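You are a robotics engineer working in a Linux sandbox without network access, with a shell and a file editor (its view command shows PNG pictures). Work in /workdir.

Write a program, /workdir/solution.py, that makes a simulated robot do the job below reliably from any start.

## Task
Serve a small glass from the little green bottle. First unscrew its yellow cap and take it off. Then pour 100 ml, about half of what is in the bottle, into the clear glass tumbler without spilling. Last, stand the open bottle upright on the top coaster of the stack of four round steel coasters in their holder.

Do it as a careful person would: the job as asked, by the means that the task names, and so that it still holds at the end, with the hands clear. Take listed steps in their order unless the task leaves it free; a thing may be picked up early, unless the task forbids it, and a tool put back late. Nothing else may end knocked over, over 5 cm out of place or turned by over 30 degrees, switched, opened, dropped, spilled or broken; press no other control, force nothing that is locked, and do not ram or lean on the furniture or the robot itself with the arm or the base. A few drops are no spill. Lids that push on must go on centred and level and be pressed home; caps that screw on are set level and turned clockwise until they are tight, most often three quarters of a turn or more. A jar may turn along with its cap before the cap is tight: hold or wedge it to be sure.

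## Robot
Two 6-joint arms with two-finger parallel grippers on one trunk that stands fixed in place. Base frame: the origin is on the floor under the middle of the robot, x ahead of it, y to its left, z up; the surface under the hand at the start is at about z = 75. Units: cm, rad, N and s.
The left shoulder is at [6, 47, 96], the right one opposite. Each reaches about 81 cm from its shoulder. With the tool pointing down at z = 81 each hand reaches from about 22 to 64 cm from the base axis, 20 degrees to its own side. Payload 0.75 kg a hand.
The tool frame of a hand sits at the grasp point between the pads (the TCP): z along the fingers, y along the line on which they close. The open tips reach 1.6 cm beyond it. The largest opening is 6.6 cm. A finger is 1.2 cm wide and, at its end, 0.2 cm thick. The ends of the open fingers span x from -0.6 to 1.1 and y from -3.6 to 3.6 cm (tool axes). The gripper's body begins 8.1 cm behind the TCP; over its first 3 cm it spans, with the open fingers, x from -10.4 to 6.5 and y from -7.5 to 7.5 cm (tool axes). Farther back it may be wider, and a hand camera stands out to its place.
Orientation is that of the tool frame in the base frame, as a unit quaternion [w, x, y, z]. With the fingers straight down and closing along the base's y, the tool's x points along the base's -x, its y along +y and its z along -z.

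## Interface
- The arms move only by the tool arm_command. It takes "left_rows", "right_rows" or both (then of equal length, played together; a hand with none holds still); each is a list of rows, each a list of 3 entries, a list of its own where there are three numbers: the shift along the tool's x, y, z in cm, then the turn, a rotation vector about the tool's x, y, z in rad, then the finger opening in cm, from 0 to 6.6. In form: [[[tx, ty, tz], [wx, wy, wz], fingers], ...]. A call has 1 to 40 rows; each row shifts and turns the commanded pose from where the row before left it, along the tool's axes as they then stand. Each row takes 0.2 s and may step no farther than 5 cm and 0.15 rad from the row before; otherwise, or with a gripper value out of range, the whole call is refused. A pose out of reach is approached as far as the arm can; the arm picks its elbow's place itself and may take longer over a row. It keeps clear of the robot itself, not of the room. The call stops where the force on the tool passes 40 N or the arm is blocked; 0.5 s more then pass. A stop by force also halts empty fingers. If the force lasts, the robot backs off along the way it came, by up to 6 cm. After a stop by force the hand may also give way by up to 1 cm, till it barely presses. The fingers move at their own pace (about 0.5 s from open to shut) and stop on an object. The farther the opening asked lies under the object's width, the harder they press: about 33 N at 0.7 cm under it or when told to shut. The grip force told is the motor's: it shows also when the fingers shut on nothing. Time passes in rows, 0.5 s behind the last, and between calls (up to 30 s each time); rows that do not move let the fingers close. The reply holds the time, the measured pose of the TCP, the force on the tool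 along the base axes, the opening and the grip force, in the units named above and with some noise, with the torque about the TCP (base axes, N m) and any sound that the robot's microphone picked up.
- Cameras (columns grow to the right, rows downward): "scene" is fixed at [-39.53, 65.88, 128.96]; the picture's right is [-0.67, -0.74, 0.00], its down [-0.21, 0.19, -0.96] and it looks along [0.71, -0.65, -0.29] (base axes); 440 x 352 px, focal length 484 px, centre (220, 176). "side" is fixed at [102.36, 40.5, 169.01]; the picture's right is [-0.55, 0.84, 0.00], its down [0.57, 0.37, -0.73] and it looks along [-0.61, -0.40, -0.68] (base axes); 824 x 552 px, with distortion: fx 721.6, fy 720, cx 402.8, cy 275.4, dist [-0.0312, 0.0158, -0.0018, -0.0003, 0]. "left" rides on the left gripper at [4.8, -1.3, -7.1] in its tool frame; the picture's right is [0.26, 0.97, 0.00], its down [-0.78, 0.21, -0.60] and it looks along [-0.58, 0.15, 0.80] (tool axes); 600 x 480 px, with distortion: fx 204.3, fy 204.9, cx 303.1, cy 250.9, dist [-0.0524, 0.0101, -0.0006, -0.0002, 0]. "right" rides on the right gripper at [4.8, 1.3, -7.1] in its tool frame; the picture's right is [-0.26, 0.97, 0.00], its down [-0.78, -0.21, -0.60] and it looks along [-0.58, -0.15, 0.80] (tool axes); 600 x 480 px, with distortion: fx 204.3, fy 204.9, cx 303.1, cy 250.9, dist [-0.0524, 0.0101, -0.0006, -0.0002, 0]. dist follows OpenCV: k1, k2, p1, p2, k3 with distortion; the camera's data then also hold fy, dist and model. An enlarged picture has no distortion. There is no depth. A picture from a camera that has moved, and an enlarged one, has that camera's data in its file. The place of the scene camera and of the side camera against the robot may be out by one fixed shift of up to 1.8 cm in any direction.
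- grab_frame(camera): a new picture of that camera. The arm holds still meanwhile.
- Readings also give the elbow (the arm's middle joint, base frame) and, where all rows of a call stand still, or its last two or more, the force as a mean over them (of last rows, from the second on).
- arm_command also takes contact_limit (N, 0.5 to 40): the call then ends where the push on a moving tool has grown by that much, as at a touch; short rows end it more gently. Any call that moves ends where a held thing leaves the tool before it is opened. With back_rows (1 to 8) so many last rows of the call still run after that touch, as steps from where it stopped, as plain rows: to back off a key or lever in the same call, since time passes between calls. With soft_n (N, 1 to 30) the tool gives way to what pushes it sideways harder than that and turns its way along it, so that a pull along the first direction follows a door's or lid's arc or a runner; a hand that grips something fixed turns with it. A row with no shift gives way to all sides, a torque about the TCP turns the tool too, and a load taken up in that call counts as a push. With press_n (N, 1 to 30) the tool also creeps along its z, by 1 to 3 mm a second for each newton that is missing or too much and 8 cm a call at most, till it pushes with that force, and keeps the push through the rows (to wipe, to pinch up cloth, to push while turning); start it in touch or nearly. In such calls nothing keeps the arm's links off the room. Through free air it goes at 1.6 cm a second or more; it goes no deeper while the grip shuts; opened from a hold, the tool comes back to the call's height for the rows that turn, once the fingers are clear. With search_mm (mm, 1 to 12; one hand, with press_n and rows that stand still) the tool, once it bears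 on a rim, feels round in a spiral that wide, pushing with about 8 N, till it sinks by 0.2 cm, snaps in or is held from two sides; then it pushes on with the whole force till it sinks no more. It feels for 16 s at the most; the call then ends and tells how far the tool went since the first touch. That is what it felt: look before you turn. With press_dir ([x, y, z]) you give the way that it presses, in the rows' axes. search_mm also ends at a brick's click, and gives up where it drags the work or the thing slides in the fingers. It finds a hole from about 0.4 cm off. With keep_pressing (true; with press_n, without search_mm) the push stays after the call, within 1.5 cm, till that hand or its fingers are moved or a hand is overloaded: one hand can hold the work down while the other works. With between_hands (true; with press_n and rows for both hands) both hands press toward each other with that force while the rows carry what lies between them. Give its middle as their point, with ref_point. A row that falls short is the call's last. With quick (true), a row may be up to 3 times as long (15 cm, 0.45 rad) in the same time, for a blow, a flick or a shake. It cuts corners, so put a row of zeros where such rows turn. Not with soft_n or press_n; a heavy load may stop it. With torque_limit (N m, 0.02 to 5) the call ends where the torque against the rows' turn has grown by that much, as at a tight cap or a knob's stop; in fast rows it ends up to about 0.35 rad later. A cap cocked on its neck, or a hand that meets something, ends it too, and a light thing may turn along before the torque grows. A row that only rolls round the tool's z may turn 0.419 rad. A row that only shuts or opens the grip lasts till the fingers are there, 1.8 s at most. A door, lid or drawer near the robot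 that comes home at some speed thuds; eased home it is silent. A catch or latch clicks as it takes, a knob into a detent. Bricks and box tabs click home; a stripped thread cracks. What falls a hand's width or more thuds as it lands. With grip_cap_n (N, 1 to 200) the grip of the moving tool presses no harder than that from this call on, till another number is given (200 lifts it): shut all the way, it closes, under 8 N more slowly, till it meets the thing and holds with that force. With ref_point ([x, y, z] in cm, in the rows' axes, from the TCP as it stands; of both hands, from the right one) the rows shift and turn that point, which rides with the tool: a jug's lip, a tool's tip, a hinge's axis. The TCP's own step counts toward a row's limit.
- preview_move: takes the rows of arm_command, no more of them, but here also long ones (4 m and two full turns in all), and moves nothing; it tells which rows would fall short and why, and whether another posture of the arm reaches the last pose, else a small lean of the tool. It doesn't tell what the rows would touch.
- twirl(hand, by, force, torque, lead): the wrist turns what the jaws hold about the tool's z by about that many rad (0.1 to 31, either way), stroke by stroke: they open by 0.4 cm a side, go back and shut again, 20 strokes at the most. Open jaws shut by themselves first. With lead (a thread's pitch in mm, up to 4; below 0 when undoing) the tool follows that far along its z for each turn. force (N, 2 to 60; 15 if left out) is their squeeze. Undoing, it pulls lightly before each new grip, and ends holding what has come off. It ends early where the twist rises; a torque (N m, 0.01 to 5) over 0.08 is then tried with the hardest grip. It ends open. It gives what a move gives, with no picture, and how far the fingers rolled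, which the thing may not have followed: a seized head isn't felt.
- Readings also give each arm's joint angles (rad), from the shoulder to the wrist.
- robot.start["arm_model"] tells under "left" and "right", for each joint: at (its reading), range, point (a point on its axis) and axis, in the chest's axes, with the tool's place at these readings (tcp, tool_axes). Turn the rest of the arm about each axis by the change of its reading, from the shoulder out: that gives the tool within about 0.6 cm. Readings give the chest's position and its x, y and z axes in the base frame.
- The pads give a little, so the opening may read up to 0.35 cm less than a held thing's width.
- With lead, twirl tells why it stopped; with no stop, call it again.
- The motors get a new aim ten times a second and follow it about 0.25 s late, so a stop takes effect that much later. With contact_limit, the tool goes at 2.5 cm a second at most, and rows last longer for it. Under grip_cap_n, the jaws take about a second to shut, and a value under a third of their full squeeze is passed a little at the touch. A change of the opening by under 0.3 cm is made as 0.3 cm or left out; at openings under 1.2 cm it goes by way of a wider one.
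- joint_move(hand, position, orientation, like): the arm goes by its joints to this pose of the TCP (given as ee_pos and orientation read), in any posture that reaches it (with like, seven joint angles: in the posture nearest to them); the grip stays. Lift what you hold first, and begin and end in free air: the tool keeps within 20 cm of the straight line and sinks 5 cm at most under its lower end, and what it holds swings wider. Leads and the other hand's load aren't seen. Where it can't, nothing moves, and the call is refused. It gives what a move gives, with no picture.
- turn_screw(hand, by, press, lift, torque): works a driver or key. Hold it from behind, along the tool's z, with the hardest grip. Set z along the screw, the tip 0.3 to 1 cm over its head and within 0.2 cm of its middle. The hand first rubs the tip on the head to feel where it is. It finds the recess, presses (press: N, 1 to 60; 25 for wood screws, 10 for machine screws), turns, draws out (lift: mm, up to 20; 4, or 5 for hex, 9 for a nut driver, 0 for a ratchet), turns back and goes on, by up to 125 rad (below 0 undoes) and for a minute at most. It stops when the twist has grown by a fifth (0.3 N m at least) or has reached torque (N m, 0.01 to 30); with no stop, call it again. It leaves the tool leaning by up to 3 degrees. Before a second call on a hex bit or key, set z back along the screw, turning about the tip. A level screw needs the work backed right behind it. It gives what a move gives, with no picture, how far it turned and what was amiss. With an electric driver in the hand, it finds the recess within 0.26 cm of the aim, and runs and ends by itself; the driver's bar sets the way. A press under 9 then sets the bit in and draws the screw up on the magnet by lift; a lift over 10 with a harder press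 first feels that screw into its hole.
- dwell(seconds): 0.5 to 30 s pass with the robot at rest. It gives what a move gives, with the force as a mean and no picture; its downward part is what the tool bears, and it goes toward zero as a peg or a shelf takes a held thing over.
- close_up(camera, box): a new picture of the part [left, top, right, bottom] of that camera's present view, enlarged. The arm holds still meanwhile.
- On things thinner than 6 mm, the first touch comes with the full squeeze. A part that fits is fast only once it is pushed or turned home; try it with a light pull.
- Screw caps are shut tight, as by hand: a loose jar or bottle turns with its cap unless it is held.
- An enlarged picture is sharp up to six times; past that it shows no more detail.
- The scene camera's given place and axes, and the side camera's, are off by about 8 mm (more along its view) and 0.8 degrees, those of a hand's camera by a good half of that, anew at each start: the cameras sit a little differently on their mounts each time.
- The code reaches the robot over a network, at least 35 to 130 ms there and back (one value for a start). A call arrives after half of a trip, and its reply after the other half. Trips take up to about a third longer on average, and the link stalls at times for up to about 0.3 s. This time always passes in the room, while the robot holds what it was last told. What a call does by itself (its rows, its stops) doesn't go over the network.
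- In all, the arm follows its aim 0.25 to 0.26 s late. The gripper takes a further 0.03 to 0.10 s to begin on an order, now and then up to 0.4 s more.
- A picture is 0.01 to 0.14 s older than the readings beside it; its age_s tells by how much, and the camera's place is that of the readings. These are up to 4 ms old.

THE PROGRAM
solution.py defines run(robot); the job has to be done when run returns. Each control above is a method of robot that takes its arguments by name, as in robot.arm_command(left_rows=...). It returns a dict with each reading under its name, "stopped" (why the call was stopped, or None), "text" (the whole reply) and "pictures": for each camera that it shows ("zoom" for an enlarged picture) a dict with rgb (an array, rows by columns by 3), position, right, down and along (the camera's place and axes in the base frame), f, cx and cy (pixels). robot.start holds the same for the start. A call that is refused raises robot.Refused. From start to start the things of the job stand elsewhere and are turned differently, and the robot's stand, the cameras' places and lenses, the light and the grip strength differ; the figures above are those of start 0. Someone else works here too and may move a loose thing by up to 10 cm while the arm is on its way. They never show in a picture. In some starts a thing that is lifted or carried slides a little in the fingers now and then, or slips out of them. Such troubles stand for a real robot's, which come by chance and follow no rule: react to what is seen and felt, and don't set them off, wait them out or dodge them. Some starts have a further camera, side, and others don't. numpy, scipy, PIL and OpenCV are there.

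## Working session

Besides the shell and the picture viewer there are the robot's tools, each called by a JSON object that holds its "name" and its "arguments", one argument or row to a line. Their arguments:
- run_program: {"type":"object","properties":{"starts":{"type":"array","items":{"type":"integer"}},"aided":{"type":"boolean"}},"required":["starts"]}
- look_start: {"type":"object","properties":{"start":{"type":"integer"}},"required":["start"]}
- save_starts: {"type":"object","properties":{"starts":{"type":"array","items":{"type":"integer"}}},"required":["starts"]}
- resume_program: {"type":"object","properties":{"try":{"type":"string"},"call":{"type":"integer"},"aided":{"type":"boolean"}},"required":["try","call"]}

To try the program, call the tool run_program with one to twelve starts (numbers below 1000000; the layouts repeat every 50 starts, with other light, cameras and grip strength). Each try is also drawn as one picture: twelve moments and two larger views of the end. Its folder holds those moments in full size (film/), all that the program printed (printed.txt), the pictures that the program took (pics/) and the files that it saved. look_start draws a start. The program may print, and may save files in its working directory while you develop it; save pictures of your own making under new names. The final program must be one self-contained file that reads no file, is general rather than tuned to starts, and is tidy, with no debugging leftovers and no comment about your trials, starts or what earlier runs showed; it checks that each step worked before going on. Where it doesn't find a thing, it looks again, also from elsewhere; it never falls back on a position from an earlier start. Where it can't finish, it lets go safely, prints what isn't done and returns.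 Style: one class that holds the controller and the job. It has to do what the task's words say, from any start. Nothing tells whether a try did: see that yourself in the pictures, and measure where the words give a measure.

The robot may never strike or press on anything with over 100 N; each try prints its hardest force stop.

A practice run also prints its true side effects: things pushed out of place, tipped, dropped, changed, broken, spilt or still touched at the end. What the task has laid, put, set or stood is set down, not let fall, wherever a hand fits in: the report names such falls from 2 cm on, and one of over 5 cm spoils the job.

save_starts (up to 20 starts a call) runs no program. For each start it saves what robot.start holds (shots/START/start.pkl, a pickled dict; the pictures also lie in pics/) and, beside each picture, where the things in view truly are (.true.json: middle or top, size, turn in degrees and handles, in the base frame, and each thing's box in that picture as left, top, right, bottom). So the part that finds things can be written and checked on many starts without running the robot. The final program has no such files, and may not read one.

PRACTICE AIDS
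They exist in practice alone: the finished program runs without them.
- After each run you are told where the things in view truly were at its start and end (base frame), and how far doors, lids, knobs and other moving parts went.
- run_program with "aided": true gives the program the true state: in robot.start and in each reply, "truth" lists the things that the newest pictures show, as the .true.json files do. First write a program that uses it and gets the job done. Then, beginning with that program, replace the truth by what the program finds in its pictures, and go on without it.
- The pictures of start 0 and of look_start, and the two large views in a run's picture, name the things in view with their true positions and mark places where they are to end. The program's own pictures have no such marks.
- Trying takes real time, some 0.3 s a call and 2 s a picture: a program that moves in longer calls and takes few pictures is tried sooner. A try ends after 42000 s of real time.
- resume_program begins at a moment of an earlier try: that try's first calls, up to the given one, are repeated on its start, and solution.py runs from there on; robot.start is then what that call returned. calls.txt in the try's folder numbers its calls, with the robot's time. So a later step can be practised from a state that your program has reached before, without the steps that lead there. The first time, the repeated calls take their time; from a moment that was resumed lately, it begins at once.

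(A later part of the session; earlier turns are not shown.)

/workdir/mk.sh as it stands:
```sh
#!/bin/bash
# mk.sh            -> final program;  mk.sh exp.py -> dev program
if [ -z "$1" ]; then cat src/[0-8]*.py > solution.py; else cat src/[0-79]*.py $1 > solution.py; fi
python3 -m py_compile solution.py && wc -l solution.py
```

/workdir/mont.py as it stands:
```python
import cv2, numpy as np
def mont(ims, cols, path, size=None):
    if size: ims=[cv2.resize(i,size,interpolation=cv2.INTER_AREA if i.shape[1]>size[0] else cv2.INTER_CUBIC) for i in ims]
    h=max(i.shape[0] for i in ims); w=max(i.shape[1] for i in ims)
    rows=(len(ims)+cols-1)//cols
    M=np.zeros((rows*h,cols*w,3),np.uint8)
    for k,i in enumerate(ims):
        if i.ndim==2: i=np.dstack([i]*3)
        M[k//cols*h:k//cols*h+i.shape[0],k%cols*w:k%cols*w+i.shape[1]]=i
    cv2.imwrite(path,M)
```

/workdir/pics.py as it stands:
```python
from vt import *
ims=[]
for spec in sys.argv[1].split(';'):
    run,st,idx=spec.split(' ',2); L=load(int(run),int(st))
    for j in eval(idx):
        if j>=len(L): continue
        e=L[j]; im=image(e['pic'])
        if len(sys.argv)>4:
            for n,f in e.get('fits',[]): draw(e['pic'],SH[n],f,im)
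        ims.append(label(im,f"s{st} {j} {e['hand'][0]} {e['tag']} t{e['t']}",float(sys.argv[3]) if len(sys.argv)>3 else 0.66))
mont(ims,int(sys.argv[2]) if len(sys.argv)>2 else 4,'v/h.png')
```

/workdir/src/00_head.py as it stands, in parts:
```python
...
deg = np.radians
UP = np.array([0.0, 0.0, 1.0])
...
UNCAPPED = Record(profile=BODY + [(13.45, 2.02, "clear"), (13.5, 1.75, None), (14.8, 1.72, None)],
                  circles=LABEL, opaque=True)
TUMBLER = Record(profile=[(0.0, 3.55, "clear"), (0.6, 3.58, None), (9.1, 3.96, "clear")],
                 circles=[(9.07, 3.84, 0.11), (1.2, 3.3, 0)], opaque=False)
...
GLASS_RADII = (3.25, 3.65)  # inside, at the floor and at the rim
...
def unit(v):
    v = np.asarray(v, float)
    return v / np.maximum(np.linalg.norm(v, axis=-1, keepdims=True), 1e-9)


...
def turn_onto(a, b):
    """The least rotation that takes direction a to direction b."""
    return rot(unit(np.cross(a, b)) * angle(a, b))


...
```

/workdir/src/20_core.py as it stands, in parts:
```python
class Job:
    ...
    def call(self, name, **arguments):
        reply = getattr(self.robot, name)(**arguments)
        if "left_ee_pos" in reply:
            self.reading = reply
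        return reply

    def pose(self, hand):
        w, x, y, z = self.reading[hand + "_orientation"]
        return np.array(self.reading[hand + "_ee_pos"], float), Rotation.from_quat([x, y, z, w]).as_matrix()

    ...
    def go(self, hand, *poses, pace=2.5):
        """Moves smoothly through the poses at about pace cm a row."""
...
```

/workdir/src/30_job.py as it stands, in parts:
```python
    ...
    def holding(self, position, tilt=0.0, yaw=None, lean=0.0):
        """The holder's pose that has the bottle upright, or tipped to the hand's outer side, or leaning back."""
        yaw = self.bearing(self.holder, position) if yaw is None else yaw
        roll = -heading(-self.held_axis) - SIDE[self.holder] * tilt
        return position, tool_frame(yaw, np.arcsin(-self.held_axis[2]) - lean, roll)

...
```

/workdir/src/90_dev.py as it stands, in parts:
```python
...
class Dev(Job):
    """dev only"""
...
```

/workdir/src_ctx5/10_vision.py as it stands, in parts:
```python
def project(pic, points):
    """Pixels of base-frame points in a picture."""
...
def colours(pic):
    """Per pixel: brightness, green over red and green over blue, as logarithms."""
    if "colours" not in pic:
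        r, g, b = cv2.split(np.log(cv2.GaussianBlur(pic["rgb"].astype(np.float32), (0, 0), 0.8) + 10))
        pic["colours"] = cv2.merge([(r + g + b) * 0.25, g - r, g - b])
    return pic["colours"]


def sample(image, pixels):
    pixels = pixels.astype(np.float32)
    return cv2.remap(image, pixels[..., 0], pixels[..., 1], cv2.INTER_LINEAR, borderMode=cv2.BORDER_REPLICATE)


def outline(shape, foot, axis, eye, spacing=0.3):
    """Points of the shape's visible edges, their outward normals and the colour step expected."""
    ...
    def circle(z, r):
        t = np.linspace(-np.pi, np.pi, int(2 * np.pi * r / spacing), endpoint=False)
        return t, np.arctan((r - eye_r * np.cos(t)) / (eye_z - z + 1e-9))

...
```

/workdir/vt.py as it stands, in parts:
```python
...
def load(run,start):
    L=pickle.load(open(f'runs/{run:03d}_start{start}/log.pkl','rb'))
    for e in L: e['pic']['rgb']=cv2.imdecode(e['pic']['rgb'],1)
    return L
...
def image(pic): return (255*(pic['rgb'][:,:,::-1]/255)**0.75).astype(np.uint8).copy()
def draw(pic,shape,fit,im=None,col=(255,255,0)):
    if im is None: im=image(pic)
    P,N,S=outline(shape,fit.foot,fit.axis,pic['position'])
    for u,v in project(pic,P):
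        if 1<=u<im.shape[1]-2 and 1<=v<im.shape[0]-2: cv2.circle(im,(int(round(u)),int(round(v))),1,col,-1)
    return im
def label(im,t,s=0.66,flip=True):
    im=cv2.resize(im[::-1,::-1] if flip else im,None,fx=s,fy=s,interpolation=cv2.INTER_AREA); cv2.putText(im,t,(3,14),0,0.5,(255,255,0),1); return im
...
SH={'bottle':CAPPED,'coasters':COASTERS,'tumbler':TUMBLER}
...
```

```bash
cd /workdir && cut -c1-190 runs/017_start3/notes.txt
```

```text
[3.2 w12 p7]  see l tumbler q0.49 e[-1.18 -0.55 -0.28] a2.3 0.46 0.44 0.42
[3.2 w14 p7]  see l coasters q0.79 e[-0.91  0.03 -0.84] a1.2 0.77
[3.2 w17 p7]  see l bottle q0.69 e[-0.89  0.36 -0.25] a2.5 0.67
[14.4 w36 p12]  see r tumbler q0.45 e[-0.3  -0.2  -0.49] a1.3 0.43 0.43
[14.4 w38 p12]  see r coasters
[14.4 w41 p12]  see r bottle q0.58 e[-0.09 -0.47  0.25] a1.1 0.57
[26.4 w58 p17]  see l coasters q0.61 e[-0.63  0.52  0.74] a4.2 0.61 0.42
[26.4 w58 p17] survey tumbler [-0.74 -0.37] bottle [-0.49 -0.06] coasters [-0.77  0.28]
[30.9 w63 p18]  see r bottle q0.60 e[-0.2  -0.33 -0.02] a0.7 0.59
[30.9 w64 p19]  see r tumbler q0.46 e[0.86 0.74 0.39] a2.7
[36.6 w71 p20]  see r bottle q0.53 e[-0.24 -0.03 -0.8 ] a1.5
[38.4 w74 p21]  see r bottle q0.53 e[-0.19  0.1  -0.62] a0.9
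[40.0 w77 p22]  see r bottle q0.54 e[-0.16  0.14 -0.54] a0.8 0.42 0.39
[43.2 w82 p22]  fingers right 4.0 5.1 at [35.32 -0.9  81.9 ] moved [ 0.08  0.01 -0.02] B[35.3, -1.4, 82.4] tilt 0 lid [35.3, -1.3, 89.4]
[43.2 w82 p22] TAKE_BOTTLE  R [35.32 -0.9  81.9 ] [ 0.94  1.84 -0.14 -1.02  0.04] helper [ 45.27  26.2  109.25] B[35.3, -1.4, 82.4] tilt 0
[45.7 w89 p23]  grip h7.41 [-0.98 -0.01 -0.2 ]  5.1
[48.3 w96 p24]  grip h7.43 [-0.98  0.01 -0.2 ]  5.1
[48.3 w96 p24] CARRY  R [38.74  6.69 85.25] [ 0.98  1.52  0.01 -0.75 -0.02] helper [ 45.29  26.2  109.24] B[38.8, 6.2, 85.7] tilt 1
[56.0 w112 p24]  lower right [38.74  6.69 85.25] [38.81  6.9  81.95] [2.0, 5.5, 6.2]
[56.0 w112 p24] STAND_AT  R [38.81  6.9  81.95] [ 1.08  1.48  0.01 -0.82 -0.01] helper [ 45.32  26.18 109.2 ] B[38.8, 6.4, 82.4] tilt 1
[61.1 w124 p25]  see l bottle q0.65 e[-0.54  0.17 -0.26] a2.1 0.43 0.40
[62.8 w128 p26]  see l bottle q0.57 e[-0.29  0.27  0.08] a3.2 0.40
[68.3 w140 p26]  fingers left 2.8 3.94 at [38.65  6.65 90.51] moved [0.21 0.04 0.12] B[38.8, 6.4, 82.4] tilt 1 lid [38.8, 6.3, 89.4]
[68.3 w140 p26] GRIP_CAP  R [38.82  6.87 81.95] [ 1.08  1.48  0.01 -0.82 -0.01] helper [38.65  6.65 90.51] B[38.8, 6.4, 82.4] tilt 1
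[83.4 w176 p26] UNSCREW True R [38.81  6.83 81.94] [ 1.08  1.48  0.01 -0.81 -0.02] helper [38.52  6.48 93.73] B[38.8, 6.3, 82.4] tilt 1
[85.2 w180 p26] UNCAP  R [38.81  6.83 81.94] [ 1.08  1.48  0.01 -0.81 -0.02] helper [33.53 12.73 97.94] B[38.8, 6.3, 82.4] tilt 1
[87.6 w187 p27]  grip h7.40 [-0.98 -0.   -0.21]  5.08
[91.3 w197 p28]  grip h7.40 [-0.98 -0.   -0.22]  5.08
[91.3 w197 p28] CARRY  R [30.89 -8.84 87.47] [ 0.65  2.24 -0.01 -1.12 -0.01] helper [33.47 12.8  97.92] B[30.8, -9.4, 88.0] tilt 2
[98.5 w212 p28]  force left 37 [38.8   6.47 76.91] [-0.89  1.02  1.07  0.01  1.04 -2.4 ]
[99.3 w214 p28]  lower left [38.74  6.5  78.88] [38.85  6.44 76.89] [-0.4, 0.7, 25.1]
[100.7 w216 p28]  fingers left 5.6 5.56 at [39.61  6.51 76.96] moved [0.76 0.07 0.07] B[30.8, -9.4, 88.1] tilt 2 lid [39.0, 6.1, 75.7]
[103.5 w222 p28] PUT_CAP_DOWN  R [30.87 -8.93 87.61] [ 0.64  2.24 -0.01 -1.12 -0.01] helper [38.25  6.05 95.25] B[30.8, -9.5, 88.1] tilt 2
[113.5 w239 p29]  see l tumbler q0.51 e[0.68 0.84 1.17] a5.5
[113.5 w239 p29] WATCH  R [30.87 -8.93 87.74] [ 0.64  2.25 -0.01 -1.12 -0.01] helper [53.34 15.35 96.52] B[30.8, -9.5, 88.2] tilt 2
[115.1 w242 p30]  grip h7.41 [-0.98  0.   -0.21]  5.08
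[119.3 w251 p31]  grip h7.41 [-0.98 -0.   -0.22]  5.08
[119.3 w251 p31] CARRY  R [47.94  3.97 91.81] [ 0.88  1.39 -0.01 -0.49 -0.01] helper [53.31 15.37 96.29] B[47.9, 3.5, 92.2] tilt 1
[122.7 w259 p32]  refit tumbler q0.49 [-0.04 -0.1  -0.02] 0.4
[122.7 w260 p33]  cmp tumbler q0.56 dplace [-0.72 -0.22 -0.51] daxis 0.4 tilt 29.6 mid [-5.2   6.91 16.46] true (array([-5.2,  6.9, 16.5]), 30)
[124.9 w264 p34]  refit tumbler q0.42 [ 0.02 -0.05 -0.01] 0.1
[124.9 w265 p35]  cmp tumbler q0.58 dplace [-0.04  0.17  0.04] daxis 2.2 tilt 42.6 mid [-5.12  5.97 14.01] true (array([-5.2,  6.1, 14. ]), 41)
[124.9 w266 p36]  gauge 0.0 tilt 41.1 [50.39  1.85 88.69] B[50.3, 1.3, 89.0] tilt 41
[127.3 w271 p37]  gauge 0.0 tilt 43.9 [50.52  1.92 87.61] B[50.5, 1.4, 88.0] tilt 44
[128.2 w273 p38]  gauge 0.0 tilt 47.0 [50.57  1.87 87.5 ] B[50.5, 1.3, 87.9] tilt 47
[129.1 w275 p39]  gauge 0.0 tilt 49.3 [50.62  1.52 87.26] B[50.6, 0.9, 87.6] tilt 49
[130.0 w277 p40]  gauge 0.0 tilt 51.5 [50.49  1.85 87.41] B[50.4, 1.3, 87.8] tilt 51
[130.9 w279 p41]  gauge 0.0 tilt 54.5 [50.55  1.81 87.4 ] B[50.5, 1.2, 87.8] tilt 55
[131.8 w286 p42]  gauge 0.0 tilt 56.6 [50.69  1.73 87.6 ] B[50.6, 1.1, 88.0] tilt 56
[132.7 w298 p43]  gauge 0.0 tilt 59.0 [50.58  1.61 87.32] B[50.5, 1.0, 87.7] tilt 59
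[133.6 w313 p44]  gauge 0.0 tilt 61.2 [50.46  1.87 87.49] B[50.4, 1.3, 87.8] tilt 61
[134.6 w326 p45]  gauge 0.0 tilt 64.0 [50.48  1.88 87.51] B[50.5, 1.3, 87.8] tilt 64
[135.7 w342 p46]  gauge 0.0 tilt 66.7 [50.6   1.59 87.28] B[50.6, 1.0, 87.6] tilt 67
[136.6 w356 p47]  gauge 0.0 tilt 68.6 [50.45  1.71 87.27] B[50.4, 1.1, 87.6] tilt 68
[137.4 w372 p48]  gauge 0.0 tilt 71.3 [50.64  1.7  87.41] B[50.6, 1.1, 87.7] tilt 71
[138.3 w388 p49]  gauge 0.0 tilt 73.7 [50.45  1.89 87.5 ] B[50.4, 1.3, 87.8] tilt 74
[139.2 w407 p50]  gauge 0.0 tilt 75.9 [50.75  1.61 87.44] B[50.7, 1.0, 87.7] tilt 76
[140.1 w425 p51]  gauge 17.4 tilt 78.3 [50.43  1.75 87.26] B[50.4, 1.1, 87.6] tilt 78
[141.0 w447 p52]  gauge 26.2 tilt 79.7 [50.52  1.82 87.45] B[50.5, 1.2, 87.8] tilt 80
[141.9 w468 p53]  gauge 20.1 tilt 79.2 [50.58  1.84 87.51] B[50.5, 1.2, 87.8] tilt 79
[142.8 w488 p54]  gauge 44.0 tilt 81.9 [50.67  1.72 87.57] B[50.6, 1.1, 87.8] tilt 82
[143.7 w509 p55]  gauge 53.0 tilt 82.6 [50.47  1.84 87.48] B[50.4, 1.2, 87.8] tilt 83
[144.8 w534 p56]  gauge 67.0 tilt 81.0 [50.64  1.64 87.44] B[50.6, 1.0, 87.7] tilt 81
[145.7 w553 p57]  gauge 69.1 tilt 81.2 [50.55  1.74 87.4 ] B[50.5, 1.1, 87.7] tilt 81
[146.6 w573 p58]  gauge 66.3 tilt 82.5 [50.58  1.92 87.77] B[50.5, 1.3, 88.0] tilt 82
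[147.5 w593 p59]  gauge 67.7 tilt 85.3 [50.62  1.81 87.64] B[50.6, 1.2, 87.9] tilt 85
[148.4 w612 p60]  gauge 78.4 tilt 87.1 [50.45  1.79 87.45] B[50.4, 1.2, 87.7] tilt 87
[149.3 w632 p61]  gauge 101.3 tilt 88.2 [50.61  1.63 87.44] B[50.6, 1.0, 87.7] tilt 88
[153.9 w673 p62]  gauge 106.4 tilt 63.1 [50.65  1.92 87.71] B[50.6, 1.3, 88.1] tilt 63
[158.2 w679 p62] POUR  R [47.25  3.9  87.39] [ 0.97  1.41  0.01 -0.59 -0.01] helper [53.34 15.41 95.84] B[47.2, 3.4, 87.9] tilt 1
[162.8 w690 p63]  grip h7.35 [-0.97 -0.   -0.22]  5.08
[166.8 w697 p64]  grip h7.40 [-0.98 -0.   -0.22]  5.08
[166.8 w697 p64] CARRY  R [35.54 -0.67 85.5 ] [ 0.83  1.87  0.   -0.93 -0.02] helper [ 27.8   19.28 108.63] B[35.5, -1.2, 86.0] tilt 1
[174.6 w709 p64]  lower right [35.54 -0.67 85.5 ] [35.56 -0.5  81.96] [-2.2, -2.7, 10.6]
[174.6 w709 p64] STAND_AT  R [35.56 -0.5  81.96] [ 0.95  1.83  0.   -1.03 -0.01] helper [ 27.75  19.32 108.61] B[35.5, -1.0, 82.5] tilt 2
[176.4 w716 p64] STOP arm_command None t: 176.4 left_ee_pos: [27.75, 19.32, 108.61] left_orientation: [0.313, 0.324, 0.886, -0.114] left_force: [4.0, -4.5, 1.4] left_mean force: [3.86, -4.78
[176.4 w716 p64]  fingers right 6.6 6.56 at [35.57 -0.5  81.98] moved [0.01 0.   0.02] B[35.7, -0.9, 82.4] tilt 0 lid [39.0, 6.1, 75.7]
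[182.6 w724 p64] LET_GO  R [ 26.44 -21.   107.91] [-0.34  1.99 -0.04  0.76  0.08] helper [ 27.74  19.36 108.64] B[35.7, -0.9, 82.4] tilt 0
[184.4 w727 p65]  see l bottle q0.67 e[ 0.59  0.87 -0.15] a0.9 0.67
[184.4 w728 p66]  see l tumbler q0.44 e[ 0.85  0.43 -0.78] a0.9
[189.5 w734 p67]  see l bottle q0.60 e[ 2.57  2.08 -0.41] a4.1
[192.1 w738 p68]  see l bottle q0.59 e[ 2.5   1.89 -0.07] a3.5
[193.7 w740 p69]  see l bottle q0.60 e[ 2.32  1.73 -0.04] a3.3
[196.9 w744 p69]  fingers left 4.0 5.1 at [38.05  0.5  82.42] moved [-0.01 -0.07 -0.02] B[35.8, -0.9, 82.4] tilt 0 lid [39.0, 6.1, 75.7]
[196.9 w744 p69] TAKE_BOTTLE  L [38.05  0.5  82.42] [ 0.93  1.78  0.04 -0.9   0.04] helper [ 26.49 -21.04 108.34] B[35.8, -0.9, 82.4] tilt 0
[198.9 w748 p70]  grip h7.59 [-0.97  0.   -0.23]  5.1
[202.3 w755 p71]  grip h7.56 [-0.97  0.   -0.23]  5.1
[202.3 w755 p71] CARRY  L [45.42 14.15 92.86] [ 0.54  1.99 -0.59 -0.79  0.38] helper [ 26.48 -21.07 108.4 ] B[44.0, 12.2, 93.3] tilt 1
[205.9 w761 p72]  see r coasters q0.52 e[-0.2   0.06  0.01] a0.5 0.52
[205.9 w761 p72] WATCH  L [45.42 14.2  92.99] [ 0.54  1.99 -0.59 -0.78  0.38] helper [35.47  0.85 97.51] B[44.0, 12.2, 93.4] tilt 1
[205.9 w762 p73]  cmp coasters q0.40 dplace [0.3  0.12 0.65] daxis 4.5 tilt 4.0 mid [-0.67  0.03 17.14] true (array([-2. , -1.8, 18.4]), 1)
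[208.7 w768 p74]  cmp coasters q0.61 dplace [ 1.59  1.95 -1.13] daxis 0.9 tilt 1.3 mid [-1.61 -1.93 14.72] true (array([-1.4, -1.8, 14.7]), 3)
[210.3 w771 p75]  cmp coasters q0.49 dplace [ 0.01  0.13 -0.06] daxis 1.0 tilt 1.2 mid [ 0.05 -0.2  12.12] true (array([ 0.3,  0. , 12.1]), 3)
[214.8 w780 p75]  lower left [47.81 16.23 86.05] [48.03 15.93 85.18] [2.7, -5.2, 10.5]
[214.8 w781 p76]  cmp coasters q0.52 dplace [ 0.01 -0.1   0.09] daxis 1.2 tilt 1.0 mid [ 0.32 -0.24 10.43] true (array([ 0.5, -0.2, 10.4]), 2)
[216.4 w787 p76]  fingers left 6.6 6.59 at [47.73 16.24 84.2 ] moved [-0.3   0.31 -0.98] B[46.3, 13.6, 85.5] tilt 0 lid [39.0, 6.1, 75.7]
[222.4 w794 p76] LET_GO  L [ 28.22  19.3  107.97] [-0.21  1.85  0.26  0.87 -0.41] helper [35.58  0.75 97.02] B[46.3, 13.6, 85.5] tilt 0
[222.4 w795 p77] STAND_ON_COASTERS  L [ 28.22  19.3  107.97] [-0.21  1.85  0.26  0.87 -0.41] helper [35.58  0.75 97.02] B[46.3, 13.6, 85.5] tilt 0
```

View /workdir/runs/017_start7/film.png

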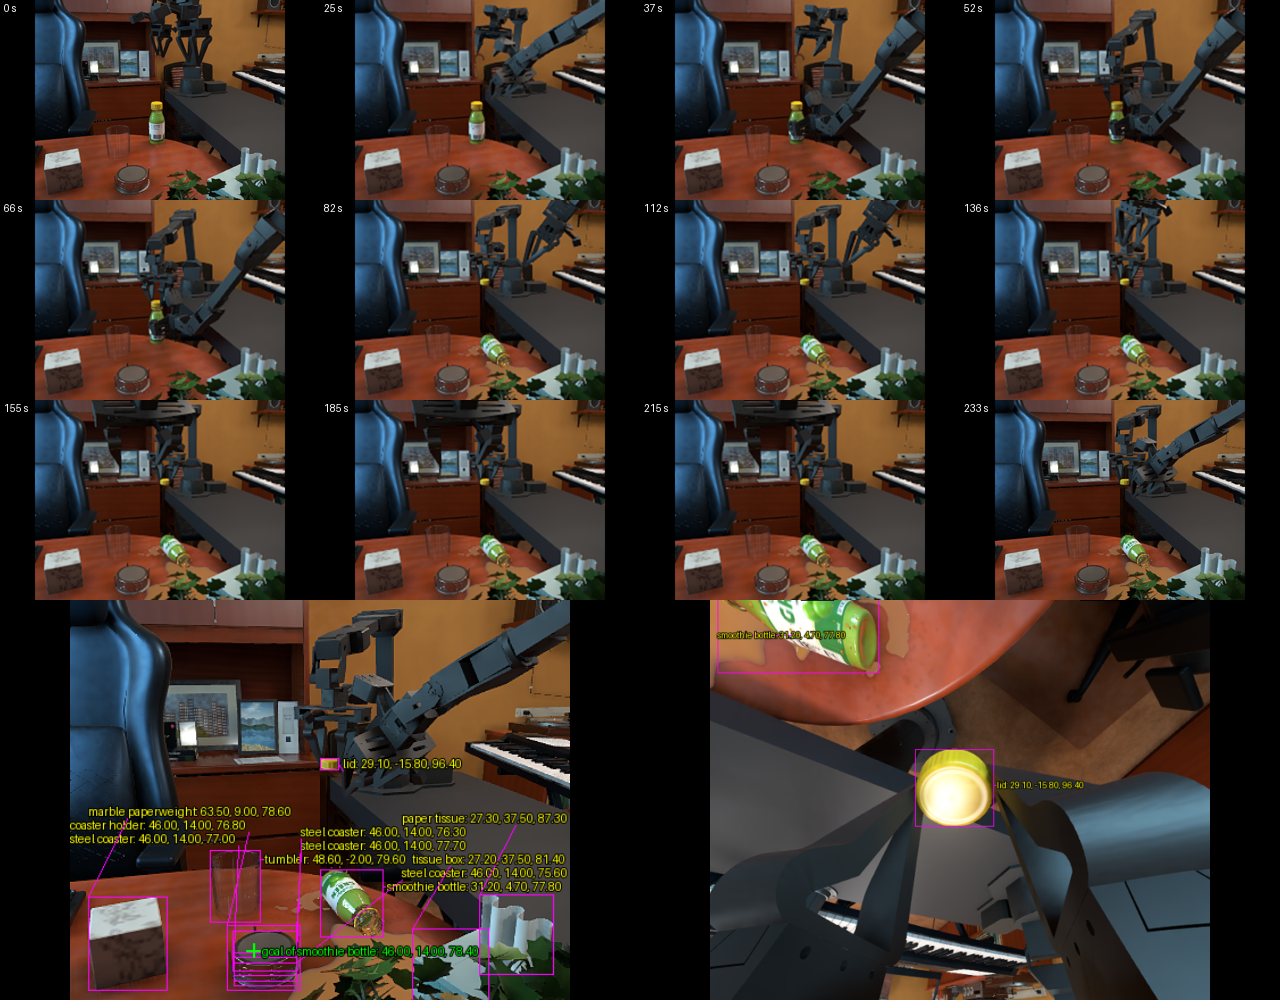

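```bash
cd /workdir && python3 pics.py "17 3 [35,47,49,50,51,52,53,55,57,59,60,61]" 4 0.7 2>&1 | tail -3; grep -n "" runs/017_start7/calls.txt | sed -n '36,50p'
```

```text
36:36 60.8 s arm_command
37:37 66.2 s arm_command
38:38 67.3 s arm_command
39:39 68.9 s arm_command
40:40 70.1 s arm_command
41:41 70.9 s arm_command
42:42 71.0 s grab_frame
43:43 74.3 s arm_command
44:44 75.7 s arm_command
45:45 78.0 s arm_command
46:46 81.8 s arm_command
47:47 82.6 s arm_command
48:48 82.7 s grab_frame
49:49 82.9 s close_up
50:50 83.0 s close_up
```

View /workdir/v/h.png

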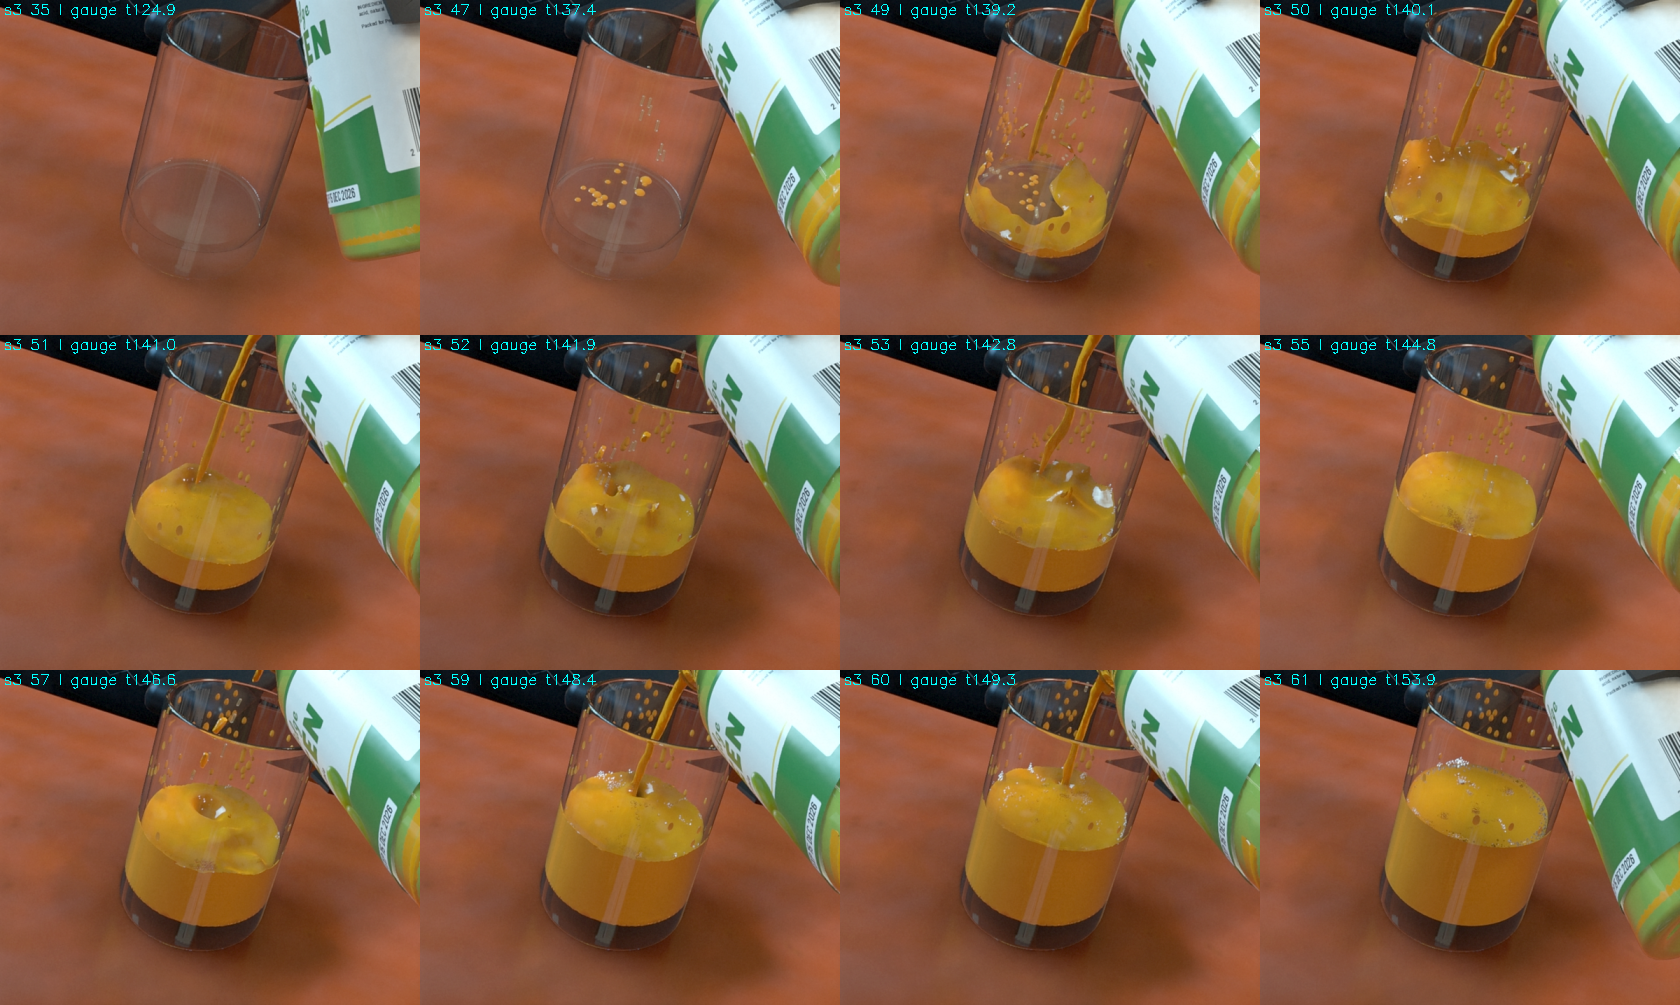

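```bash
cd /workdir && cat > t_l.py <<'E'
from vt import *
L=load(17,3); print(L[61]['truth']['tumbler'],L[61]['truth']['smoothie bottle'])
ims=[]
for j in (35,61):
    e=L[j]; pic=e['pic']; g=e['fits'][0][1]; im=image(pic); k=1.6; im=cv2.resize(im,None,fx=k,fy=k,interpolation=cv2.INTER_CUBIC)
    P,_,_=outline(TUMBLER,g.foot,g.axis,pic['position'])
    t=np.linspace(0,6.28,40); B=turn_onto(UP,g.axis)
    for pts,col in ((P,(255,255,0)),)+tuple((g.foot+np.c_[r*np.cos(t),r*np.sin(t),z+0*t]@B.T,(255,0,255)) for z,r in ((1.2,3.25),(4.2,3.4))):
        for u,v in (project(pic,pts)+0.5)*k-0.5: cv2.circle(im,(int(round(u)),int(round(v))),1,col,-1)
    ims.append(label(im,str(j),1.0))
mont(ims,2,'v/h.png')
E
python3 t_l.py
```

```text
{'name': 'tumbler', 'centre': [55.5, -4.8, 79.6], 'size': [8.0, 7.8, 9.2], 'yaw': 176.0, 'tilt': 0, 'foot_top_z': [75.0, 84.2]} {'name': 'smoothie bottle', 'centre': [50.6, 1.3, 88.1], 'size': [5.6, 5.6, 14.8], 'yaw': 67.0, 'tilt': 63, 'foot_top_z': [81.2, 95.0]}
```

View /workdir/v/h.png

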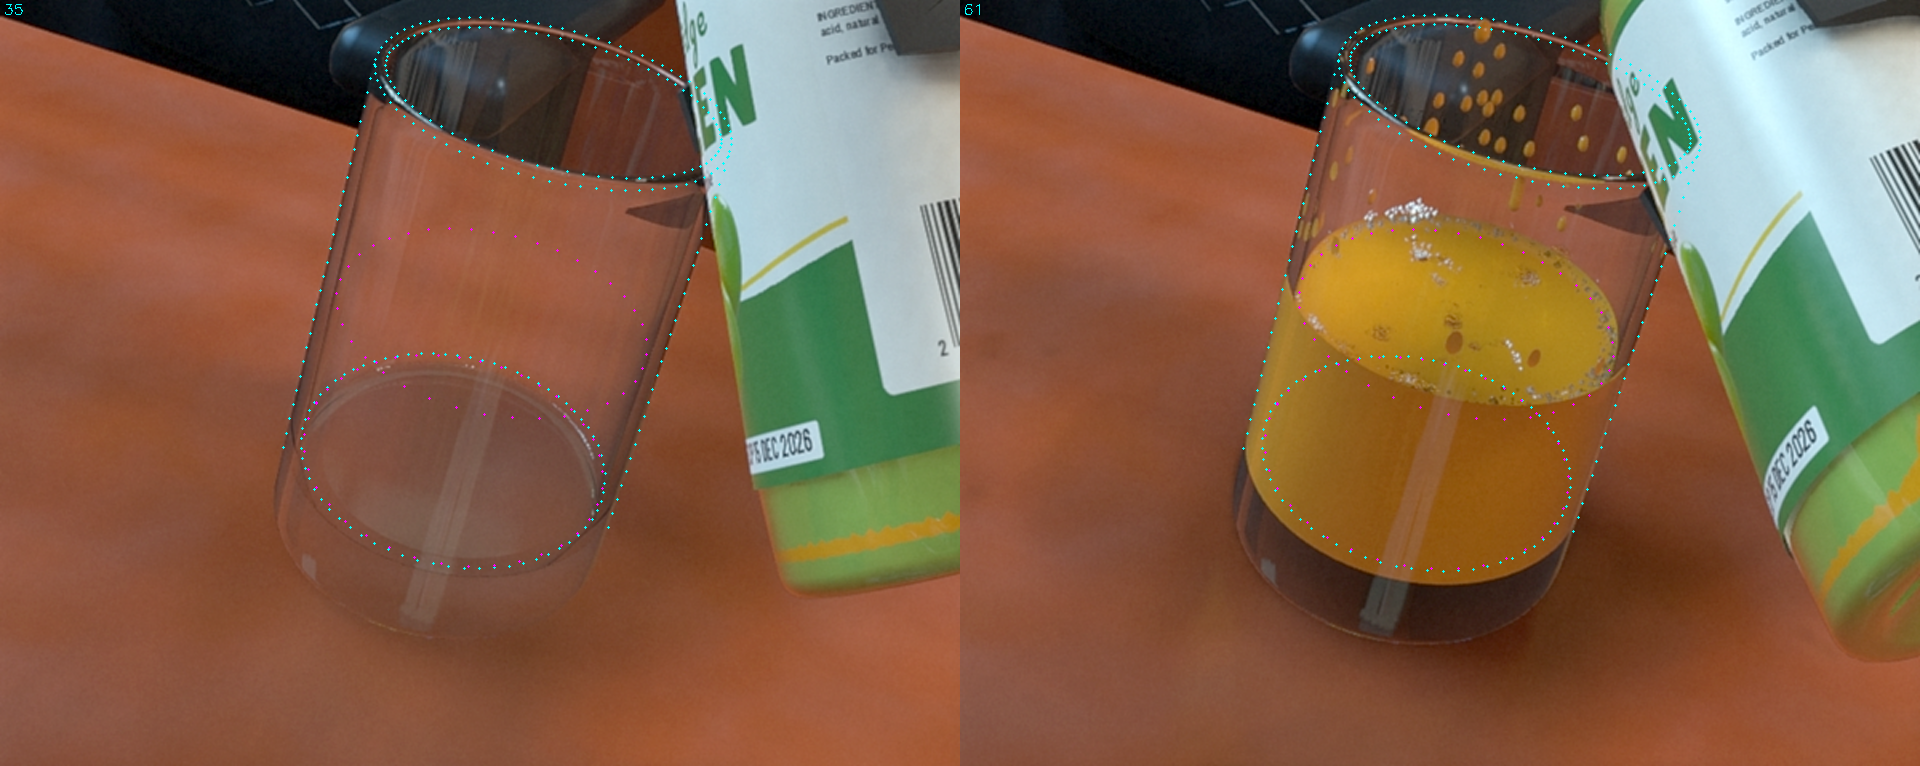

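```bash
cd /workdir && grep -n "119.3\|119.4\|158.2\|153.9" runs/017_start3/calls.txt; cat > exp_spill.py <<'E'
def run(robot):
    c = Dev(robot); c.holder, c.helper = 'right', 'left'
    c.arms['right'].opening = 4.0
    p, R = c.pose('right'); c.held_axis = np.array([-0.978, 0, -0.208])
    c.go('right', c.holding(np.array([37., -6., 93.])), pace=3)
    c.go('right', c.holding(np.array([37., -6., 92.]), deg(70)), pace=3)
    c.go('right', c.holding(np.array([37., -6., 92.]), deg(140)), pace=2)
    c.call('dwell', seconds=4)
E
./mk.sh exp_spill.py
```

```text
77:77 119.3 s arm_command
78:78 119.4 s grab_frame
138:138 153.9 s dwell
140:140 158.2 s arm_command
1059 solution.py
```

{"name": "resume_program", "arguments": {
  "try": "017_start3",
  "call": 77,
  "aided": true
}}

```text
start 3: the program ran to its end; ended at 134 s after 4 calls; force stops 0; side effects: smoothie bottle tipped; spilled 200 ml or g; smoothie bottle is still touched; something was spilt; picture: runs/018_start3/film.png
truly, at the start (base frame, cm): smoothie bottle middle [35.4, -1.4, 82.4], turned 115.0 degrees; tumbler middle [55.5, -4.8, 79.6], turned 176.0 degrees; steel coaster middle [46.0, 14.0, 77.7], turned -90.0 degrees; lid middle [35.4, -1.4, 89.4], turned 115.0 degrees; paper tissue middle [27.3, 37.5, 87.3], its own corners [[26.3, 39.9, 81.0], [28.1, 34.9, 81.0], [28.5, 34.6, 93.5], [26.4, 40.6, 93.5]], 5% lying open; steel coaster middle [46.0, 14.0, 77.0], turned -90.0 degrees; steel coaster middle [46.0, 14.0, 76.3], turned -90.0 degrees; steel coaster middle [46.0, 14.0, 75.6], turned -90.0 degrees; coaster holder middle [46.0, 14.0, 76.8], turned -90.0 degrees; tissue box middle [27.2, 37.5, 81.4], turned -70.0 degrees; marble paperweight middle [63.5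, 12.2, 78.6], turned -80.0 degrees; potted ivy middle [37.0, 58.2, 84.1], turned -90.0 degrees
truly, at the end (base frame, cm): smoothie bottle middle [37.1, -6.7, 92.3], turned 3.0 degrees; tumbler middle [55.5, -4.8, 79.6], turned 176.0 degrees; steel coaster middle [46.0, 14.0, 77.7], turned -90.0 degrees; steel coaster middle [46.0, 14.0, 77.0], turned -90.0 degrees; steel coaster middle [46.0, 14.0, 76.3], turned -90.0 degrees; marble paperweight middle [63.5, 12.2, 78.6], turned -80.0 degrees; steel coaster middle [46.0, 14.0, 75.6], turned -90.0 degrees; coaster holder middle [46.0, 14.0, 76.8], turned -90.0 degrees; lid middle [39.0, 6.1, 75.7], turned 64.0 degrees; near keyboard escape key middle [75.9, 1.6, 77.2], slid to -0.0 (shut 0.0, open 0.4); near keyboard accent key middle [75.9, -0.9, 77.1], slid to -0.0 (shut 0.0, open 0.4); near keyboard function one key middle [78.1, 1.7, 77.2], slid to -0.0 (shut 0.0, open 0.4); near keyboard tab key middle [76.4, -2.8, 77.0], slid to -0.0 (shut 0.0, open 0.4); near keyboard one key middle [77.8, -0.8, 77.1], slid to -0.0 (shut 0.0, open 0.4); paper tissue middle [27.3, 37.5, 87.3], its own corners [[26.3, 39.9, 81.0], [28.1, 34.9, 81.0], [28.5, 34.6, 93.5], [26.4, 40.6, 93.5]], 5% lying open; near keyboard function two key middle [80.3, 1.7, 77.2], slid to -0.0 (shut 0.0, open 0.4)
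truly, parts that move: desk lamp arm turns from 0 (shut) to 60 (open) degrees: -0 at the start, -0 to -0 on the way, -0 at the end; wooden lamp tag turns from -8 (shut) to 68 (open) degrees: -0 at the start, -0 to -0 on the way, -0 at the end; near keyboard accent key slides from 0 (shut) to 4 (open) mm: -0 at the start, -0 to -0 on the way, -0 at the end; near keyboard ctrl key slides from 0 (shut) to 4 (open) mm: -0 at the start, -0 to -0 on the way, -0 at the end; near keyboard escape key slides from 0 (shut) to 4 (open) mm: -0 at the start, -0 to -0 on the way, -0 at the end; near keyboard tab key slides from 0 (shut) to 4 (open) mm: -0 at the start, -0 to -0 on the way, -0 at the end; near keyboard caps key slides from 0 (shut) to 4 (open) mm: -0 at the start, -0 to -0 on the way, -0 at the end; near keyboard function one key slides from 0 (shut) to 4 (open) mm: -0 at the start, -0 to -0 on the way, -0 at the end
```

{"name": "resume_program", "arguments": {
  "try": "017_start3",
  "call": 140,
  "aided": true
}}

```text
start 3: the program ran to its end; ended at 172 s after 4 calls; force stops 0; side effects: smoothie bottle tipped; spilled 87 ml or g; smoothie bottle is still touched; something was spilt; picture: runs/019_start3/film.png
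truly, at the start (base frame, cm): smoothie bottle middle [35.4, -1.4, 82.4], turned 115.0 degrees; tumbler middle [55.5, -4.8, 79.6], turned 176.0 degrees; steel coaster middle [46.0, 14.0, 77.7], turned -90.0 degrees; lid middle [35.4, -1.4, 89.4], turned 115.0 degrees; paper tissue middle [27.3, 37.5, 87.3], its own corners [[26.3, 39.9, 81.0], [28.1, 34.9, 81.0], [28.5, 34.6, 93.5], [26.4, 40.6, 93.5]], 5% lying open; steel coaster middle [46.0, 14.0, 77.0], turned -90.0 degrees; steel coaster middle [46.0, 14.0, 76.3], turned -90.0 degrees; steel coaster middle [46.0, 14.0, 75.6], turned -90.0 degrees; coaster holder middle [46.0, 14.0, 76.8], turned -90.0 degrees; tissue box middle [27.2, 37.5, 81.4], turned -70.0 degrees; marble paperweight middle [63.5, 12.2, 78.6], turned -80.0 degrees; potted ivy middle [37.0, 58.2, 84.1], turned -90.0 degrees
truly, at the end (base frame, cm): smoothie bottle middle [36.6, -6.0, 93.1], turned 0.0 degrees; tumbler middle [55.5, -4.8, 79.6], turned 176.0 degrees; steel coaster middle [46.0, 14.0, 77.7], turned -90.0 degrees; steel coaster middle [46.0, 14.0, 77.0], turned -90.0 degrees; steel coaster middle [46.0, 14.0, 76.3], turned -90.0 degrees; marble paperweight middle [63.5, 12.2, 78.6], turned -80.0 degrees; steel coaster middle [46.0, 14.0, 75.6], turned -90.0 degrees; coaster holder middle [46.0, 14.0, 76.8], turned -90.0 degrees; lid middle [39.0, 6.1, 75.7], turned 64.0 degrees; near keyboard escape key middle [75.9, 1.6, 77.2], slid to -0.0 (shut 0.0, open 0.4); near keyboard accent key middle [75.9, -0.9, 77.1], slid to -0.0 (shut 0.0, open 0.4); near keyboard function one key middle [78.1, 1.7, 77.2], slid to -0.0 (shut 0.0, open 0.4); near keyboard tab key middle [76.4, -2.8, 77.0], slid to -0.0 (shut 0.0, open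 0.4); near keyboard one key middle [77.8, -0.8, 77.1], slid to -0.0 (shut 0.0, open 0.4); paper tissue middle [27.3, 37.5, 87.3], its own corners [[26.3, 39.9, 81.0], [28.1, 34.9, 81.0], [28.5, 34.6, 93.5], [26.4, 40.6, 93.5]], 5% lying open; near keyboard function two key middle [80.3, 1.7, 77.2], slid to -0.0 (shut 0.0, open 0.4)
truly, parts that move: near keyboard escape key slides from 0 (shut) to 4 (open) mm: -0 at the start, -0 to -0 on the way, -0 at the end; near keyboard accent key slides from 0 (shut) to 4 (open) mm: -0 at the start, -0 to -0 on the way, -0 at the end; near keyboard tab key slides from 0 (shut) to 4 (open) mm: -0 at the start, -0 to -0 on the way, -0 at the end; near keyboard caps key slides from 0 (shut) to 4 (open) mm: -0 at the start, -0 to -0 on the way, -0 at the end; near keyboard function one key slides from 0 (shut) to 4 (open) mm: -0 at the start, -0 to -0 on the way, -0 at the end; near keyboard one key slides from 0 (shut) to 4 (open) mm: -0 at the start, -0 to -0 on the way, -0 at the end; near keyboard ctrl key slides from 0 (shut) to 4 (open) mm: -0 at the start, -0 to -0 on the way, -0 at the end; near keyboard function two key slides from 0 (shut) to 4 (open) mm: -0 at the start, -0 to -0 on the way, -0 at the end
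```

```bash
cd /workdir
cat > t_l.py <<'E'
from vt import *
L=load(17,3)
def prof(pic,g,near):
    side=unit(np.cross(g.axis,g.foot-pic['position'])); turns=np.linspace(-1,1,31)
    out=np.outer(np.cos(turns),np.cross(side,g.axis))*(-1 if near else 1)+np.outer(np.sin(turns),side)
    h=np.arange(0.4,6,0.02); r=np.interp(h,(1.2,9.1),GLASS_RADII)
    return h,sample(colours(pic),project(pic,g.foot+np.outer(h,g.axis)+out[:,None]*r[:,None]))
ims=[]
for j in (35,55,61):
    e=L[j]; g=e['fits'][0][1]; row=[]
    for near in (0,1):
        h,c=prof(e['pic'],g,near)
        for k,(lo,hi) in enumerate(((2.5,4),(-1,0.2),(0,2.2))):
            im=cv2.resize(np.clip((c[...,k].T[::-1]-lo)/(hi-lo)*255,0,255).astype(np.uint8),(124,280)); row.append(im)
        if j==61: print(near,*[f'{a:.1f}:{v}' for a,v in zip(h[::5],np.median(c,0)[::5]) if 0.7<a<1.5 or 3.9<a<4.9],sep='\n')
    ims.append(cv2.cvtColor(np.hstack(row),cv2.COLOR_GRAY2BGR))
im=np.vstack(ims); o=[]
for j in (72,73):
    e=L[j]; i=image(e['pic'])
    for n,f in e['fits']: draw(e['pic'],UNCAPPED if n=='bottle' else SH[n],f,i)
    o.append(label(i,str(j),0.875))
cv2.imwrite('v/h.png',np.hstack([im,np.vstack(o)]))
E
python3 t_l.py
```

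```text
0
0.7:[ 3.13 -0.45  1.19]
0.8:[ 3.12 -0.42  1.24]
0.9:[ 3.14 -0.42  1.32]
1.0:[ 3.15 -0.42  1.36]
1.1:[ 3.17 -0.4   1.38]
1.2:[ 3.17 -0.38  1.47]
1.3:[ 3.18 -0.37  1.47]
1.4:[ 3.21 -0.36  1.5 ]
3.9:[ 3.23 -0.35  1.56]
4.0:[ 3.22 -0.36  1.52]
4.1:[ 3.21 -0.36  1.47]
4.2:[ 3.24 -0.35  1.33]
4.3:[ 3.33 -0.34  1.  ]
4.4:[ 3.31 -0.32  0.79]
4.5:[ 3.33 -0.35  0.7 ]
4.6:[ 3.3  -0.5   0.48]
4.7:[ 3.3  -0.59  0.33]
4.8:[ 3.3  -0.61  0.32]
1
0.7:[ 2.56 -0.46  0.22]
0.8:[ 2.62 -0.5   0.36]
0.9:[ 3.01 -0.55  0.96]
1.0:[ 3.04 -0.57  1.19]
1.1:[ 3.02 -0.58  1.21]
1.2:[ 3.02 -0.59  1.21]
1.3:[ 3.03 -0.58  1.2 ]
1.4:[ 3.02 -0.59  1.2 ]
3.9:[ 3.02 -0.58  1.24]
4.0:[ 3.03 -0.59  1.2 ]
4.1:[ 3.02 -0.58  1.18]
4.2:[ 3.02 -0.58  1.23]
4.3:[ 3.03 -0.56  1.16]
4.4:[ 3.13 -0.52  1.2 ]
4.5:[ 3.21 -0.42  1.08]
4.6:[ 3.34 -0.35  1.05]
4.7:[ 3.31 -0.34  1.26]
4.8:[ 3.28 -0.34  1.46]Traceback (most recent call last):
  File "/workdir/t_l.py", line 22, in <module>
    cv2.imwrite('v/h.png',np.hstack([im,np.vstack(o)]))
                          ~~~~~~~~~^^^^^^^^^^^^^^^^^^^
    return _nx.concatenate(arrs, 1, dtype=dtype, casting=casting)
           ~~~~~~~~~~~~~~~^^^^^^^^^^^^^^^^^^^^^^^^^^^^^^^^^^^^^^^
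ValueError: all the input array dimensions except for the concatenation axis must match exactly, but along dimension 0, the array at index 0 has size 840 and the array at index 1 has size 838
```

View /workdir/v/h.png

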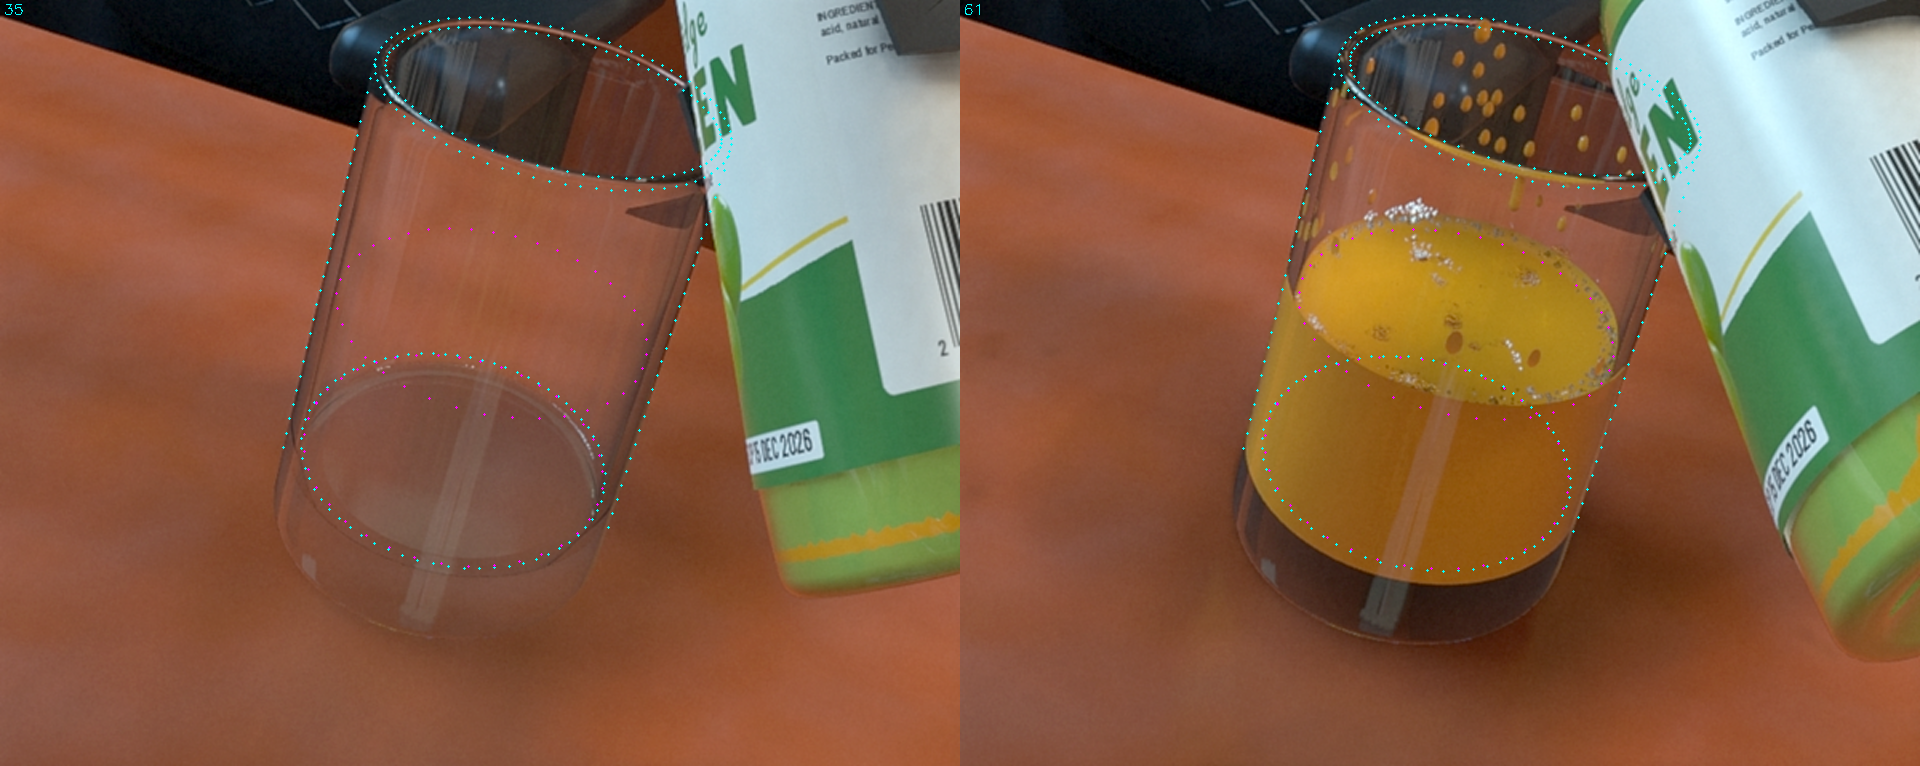

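```bash
cd /workdir && sed -i 's/np.hstack(\[im,np.vstack(o)\])/np.hstack([im[:838],np.vstack(o)[:838]])/' t_l.py && python3 t_l.py >/dev/null
```

```text
(no output)
```

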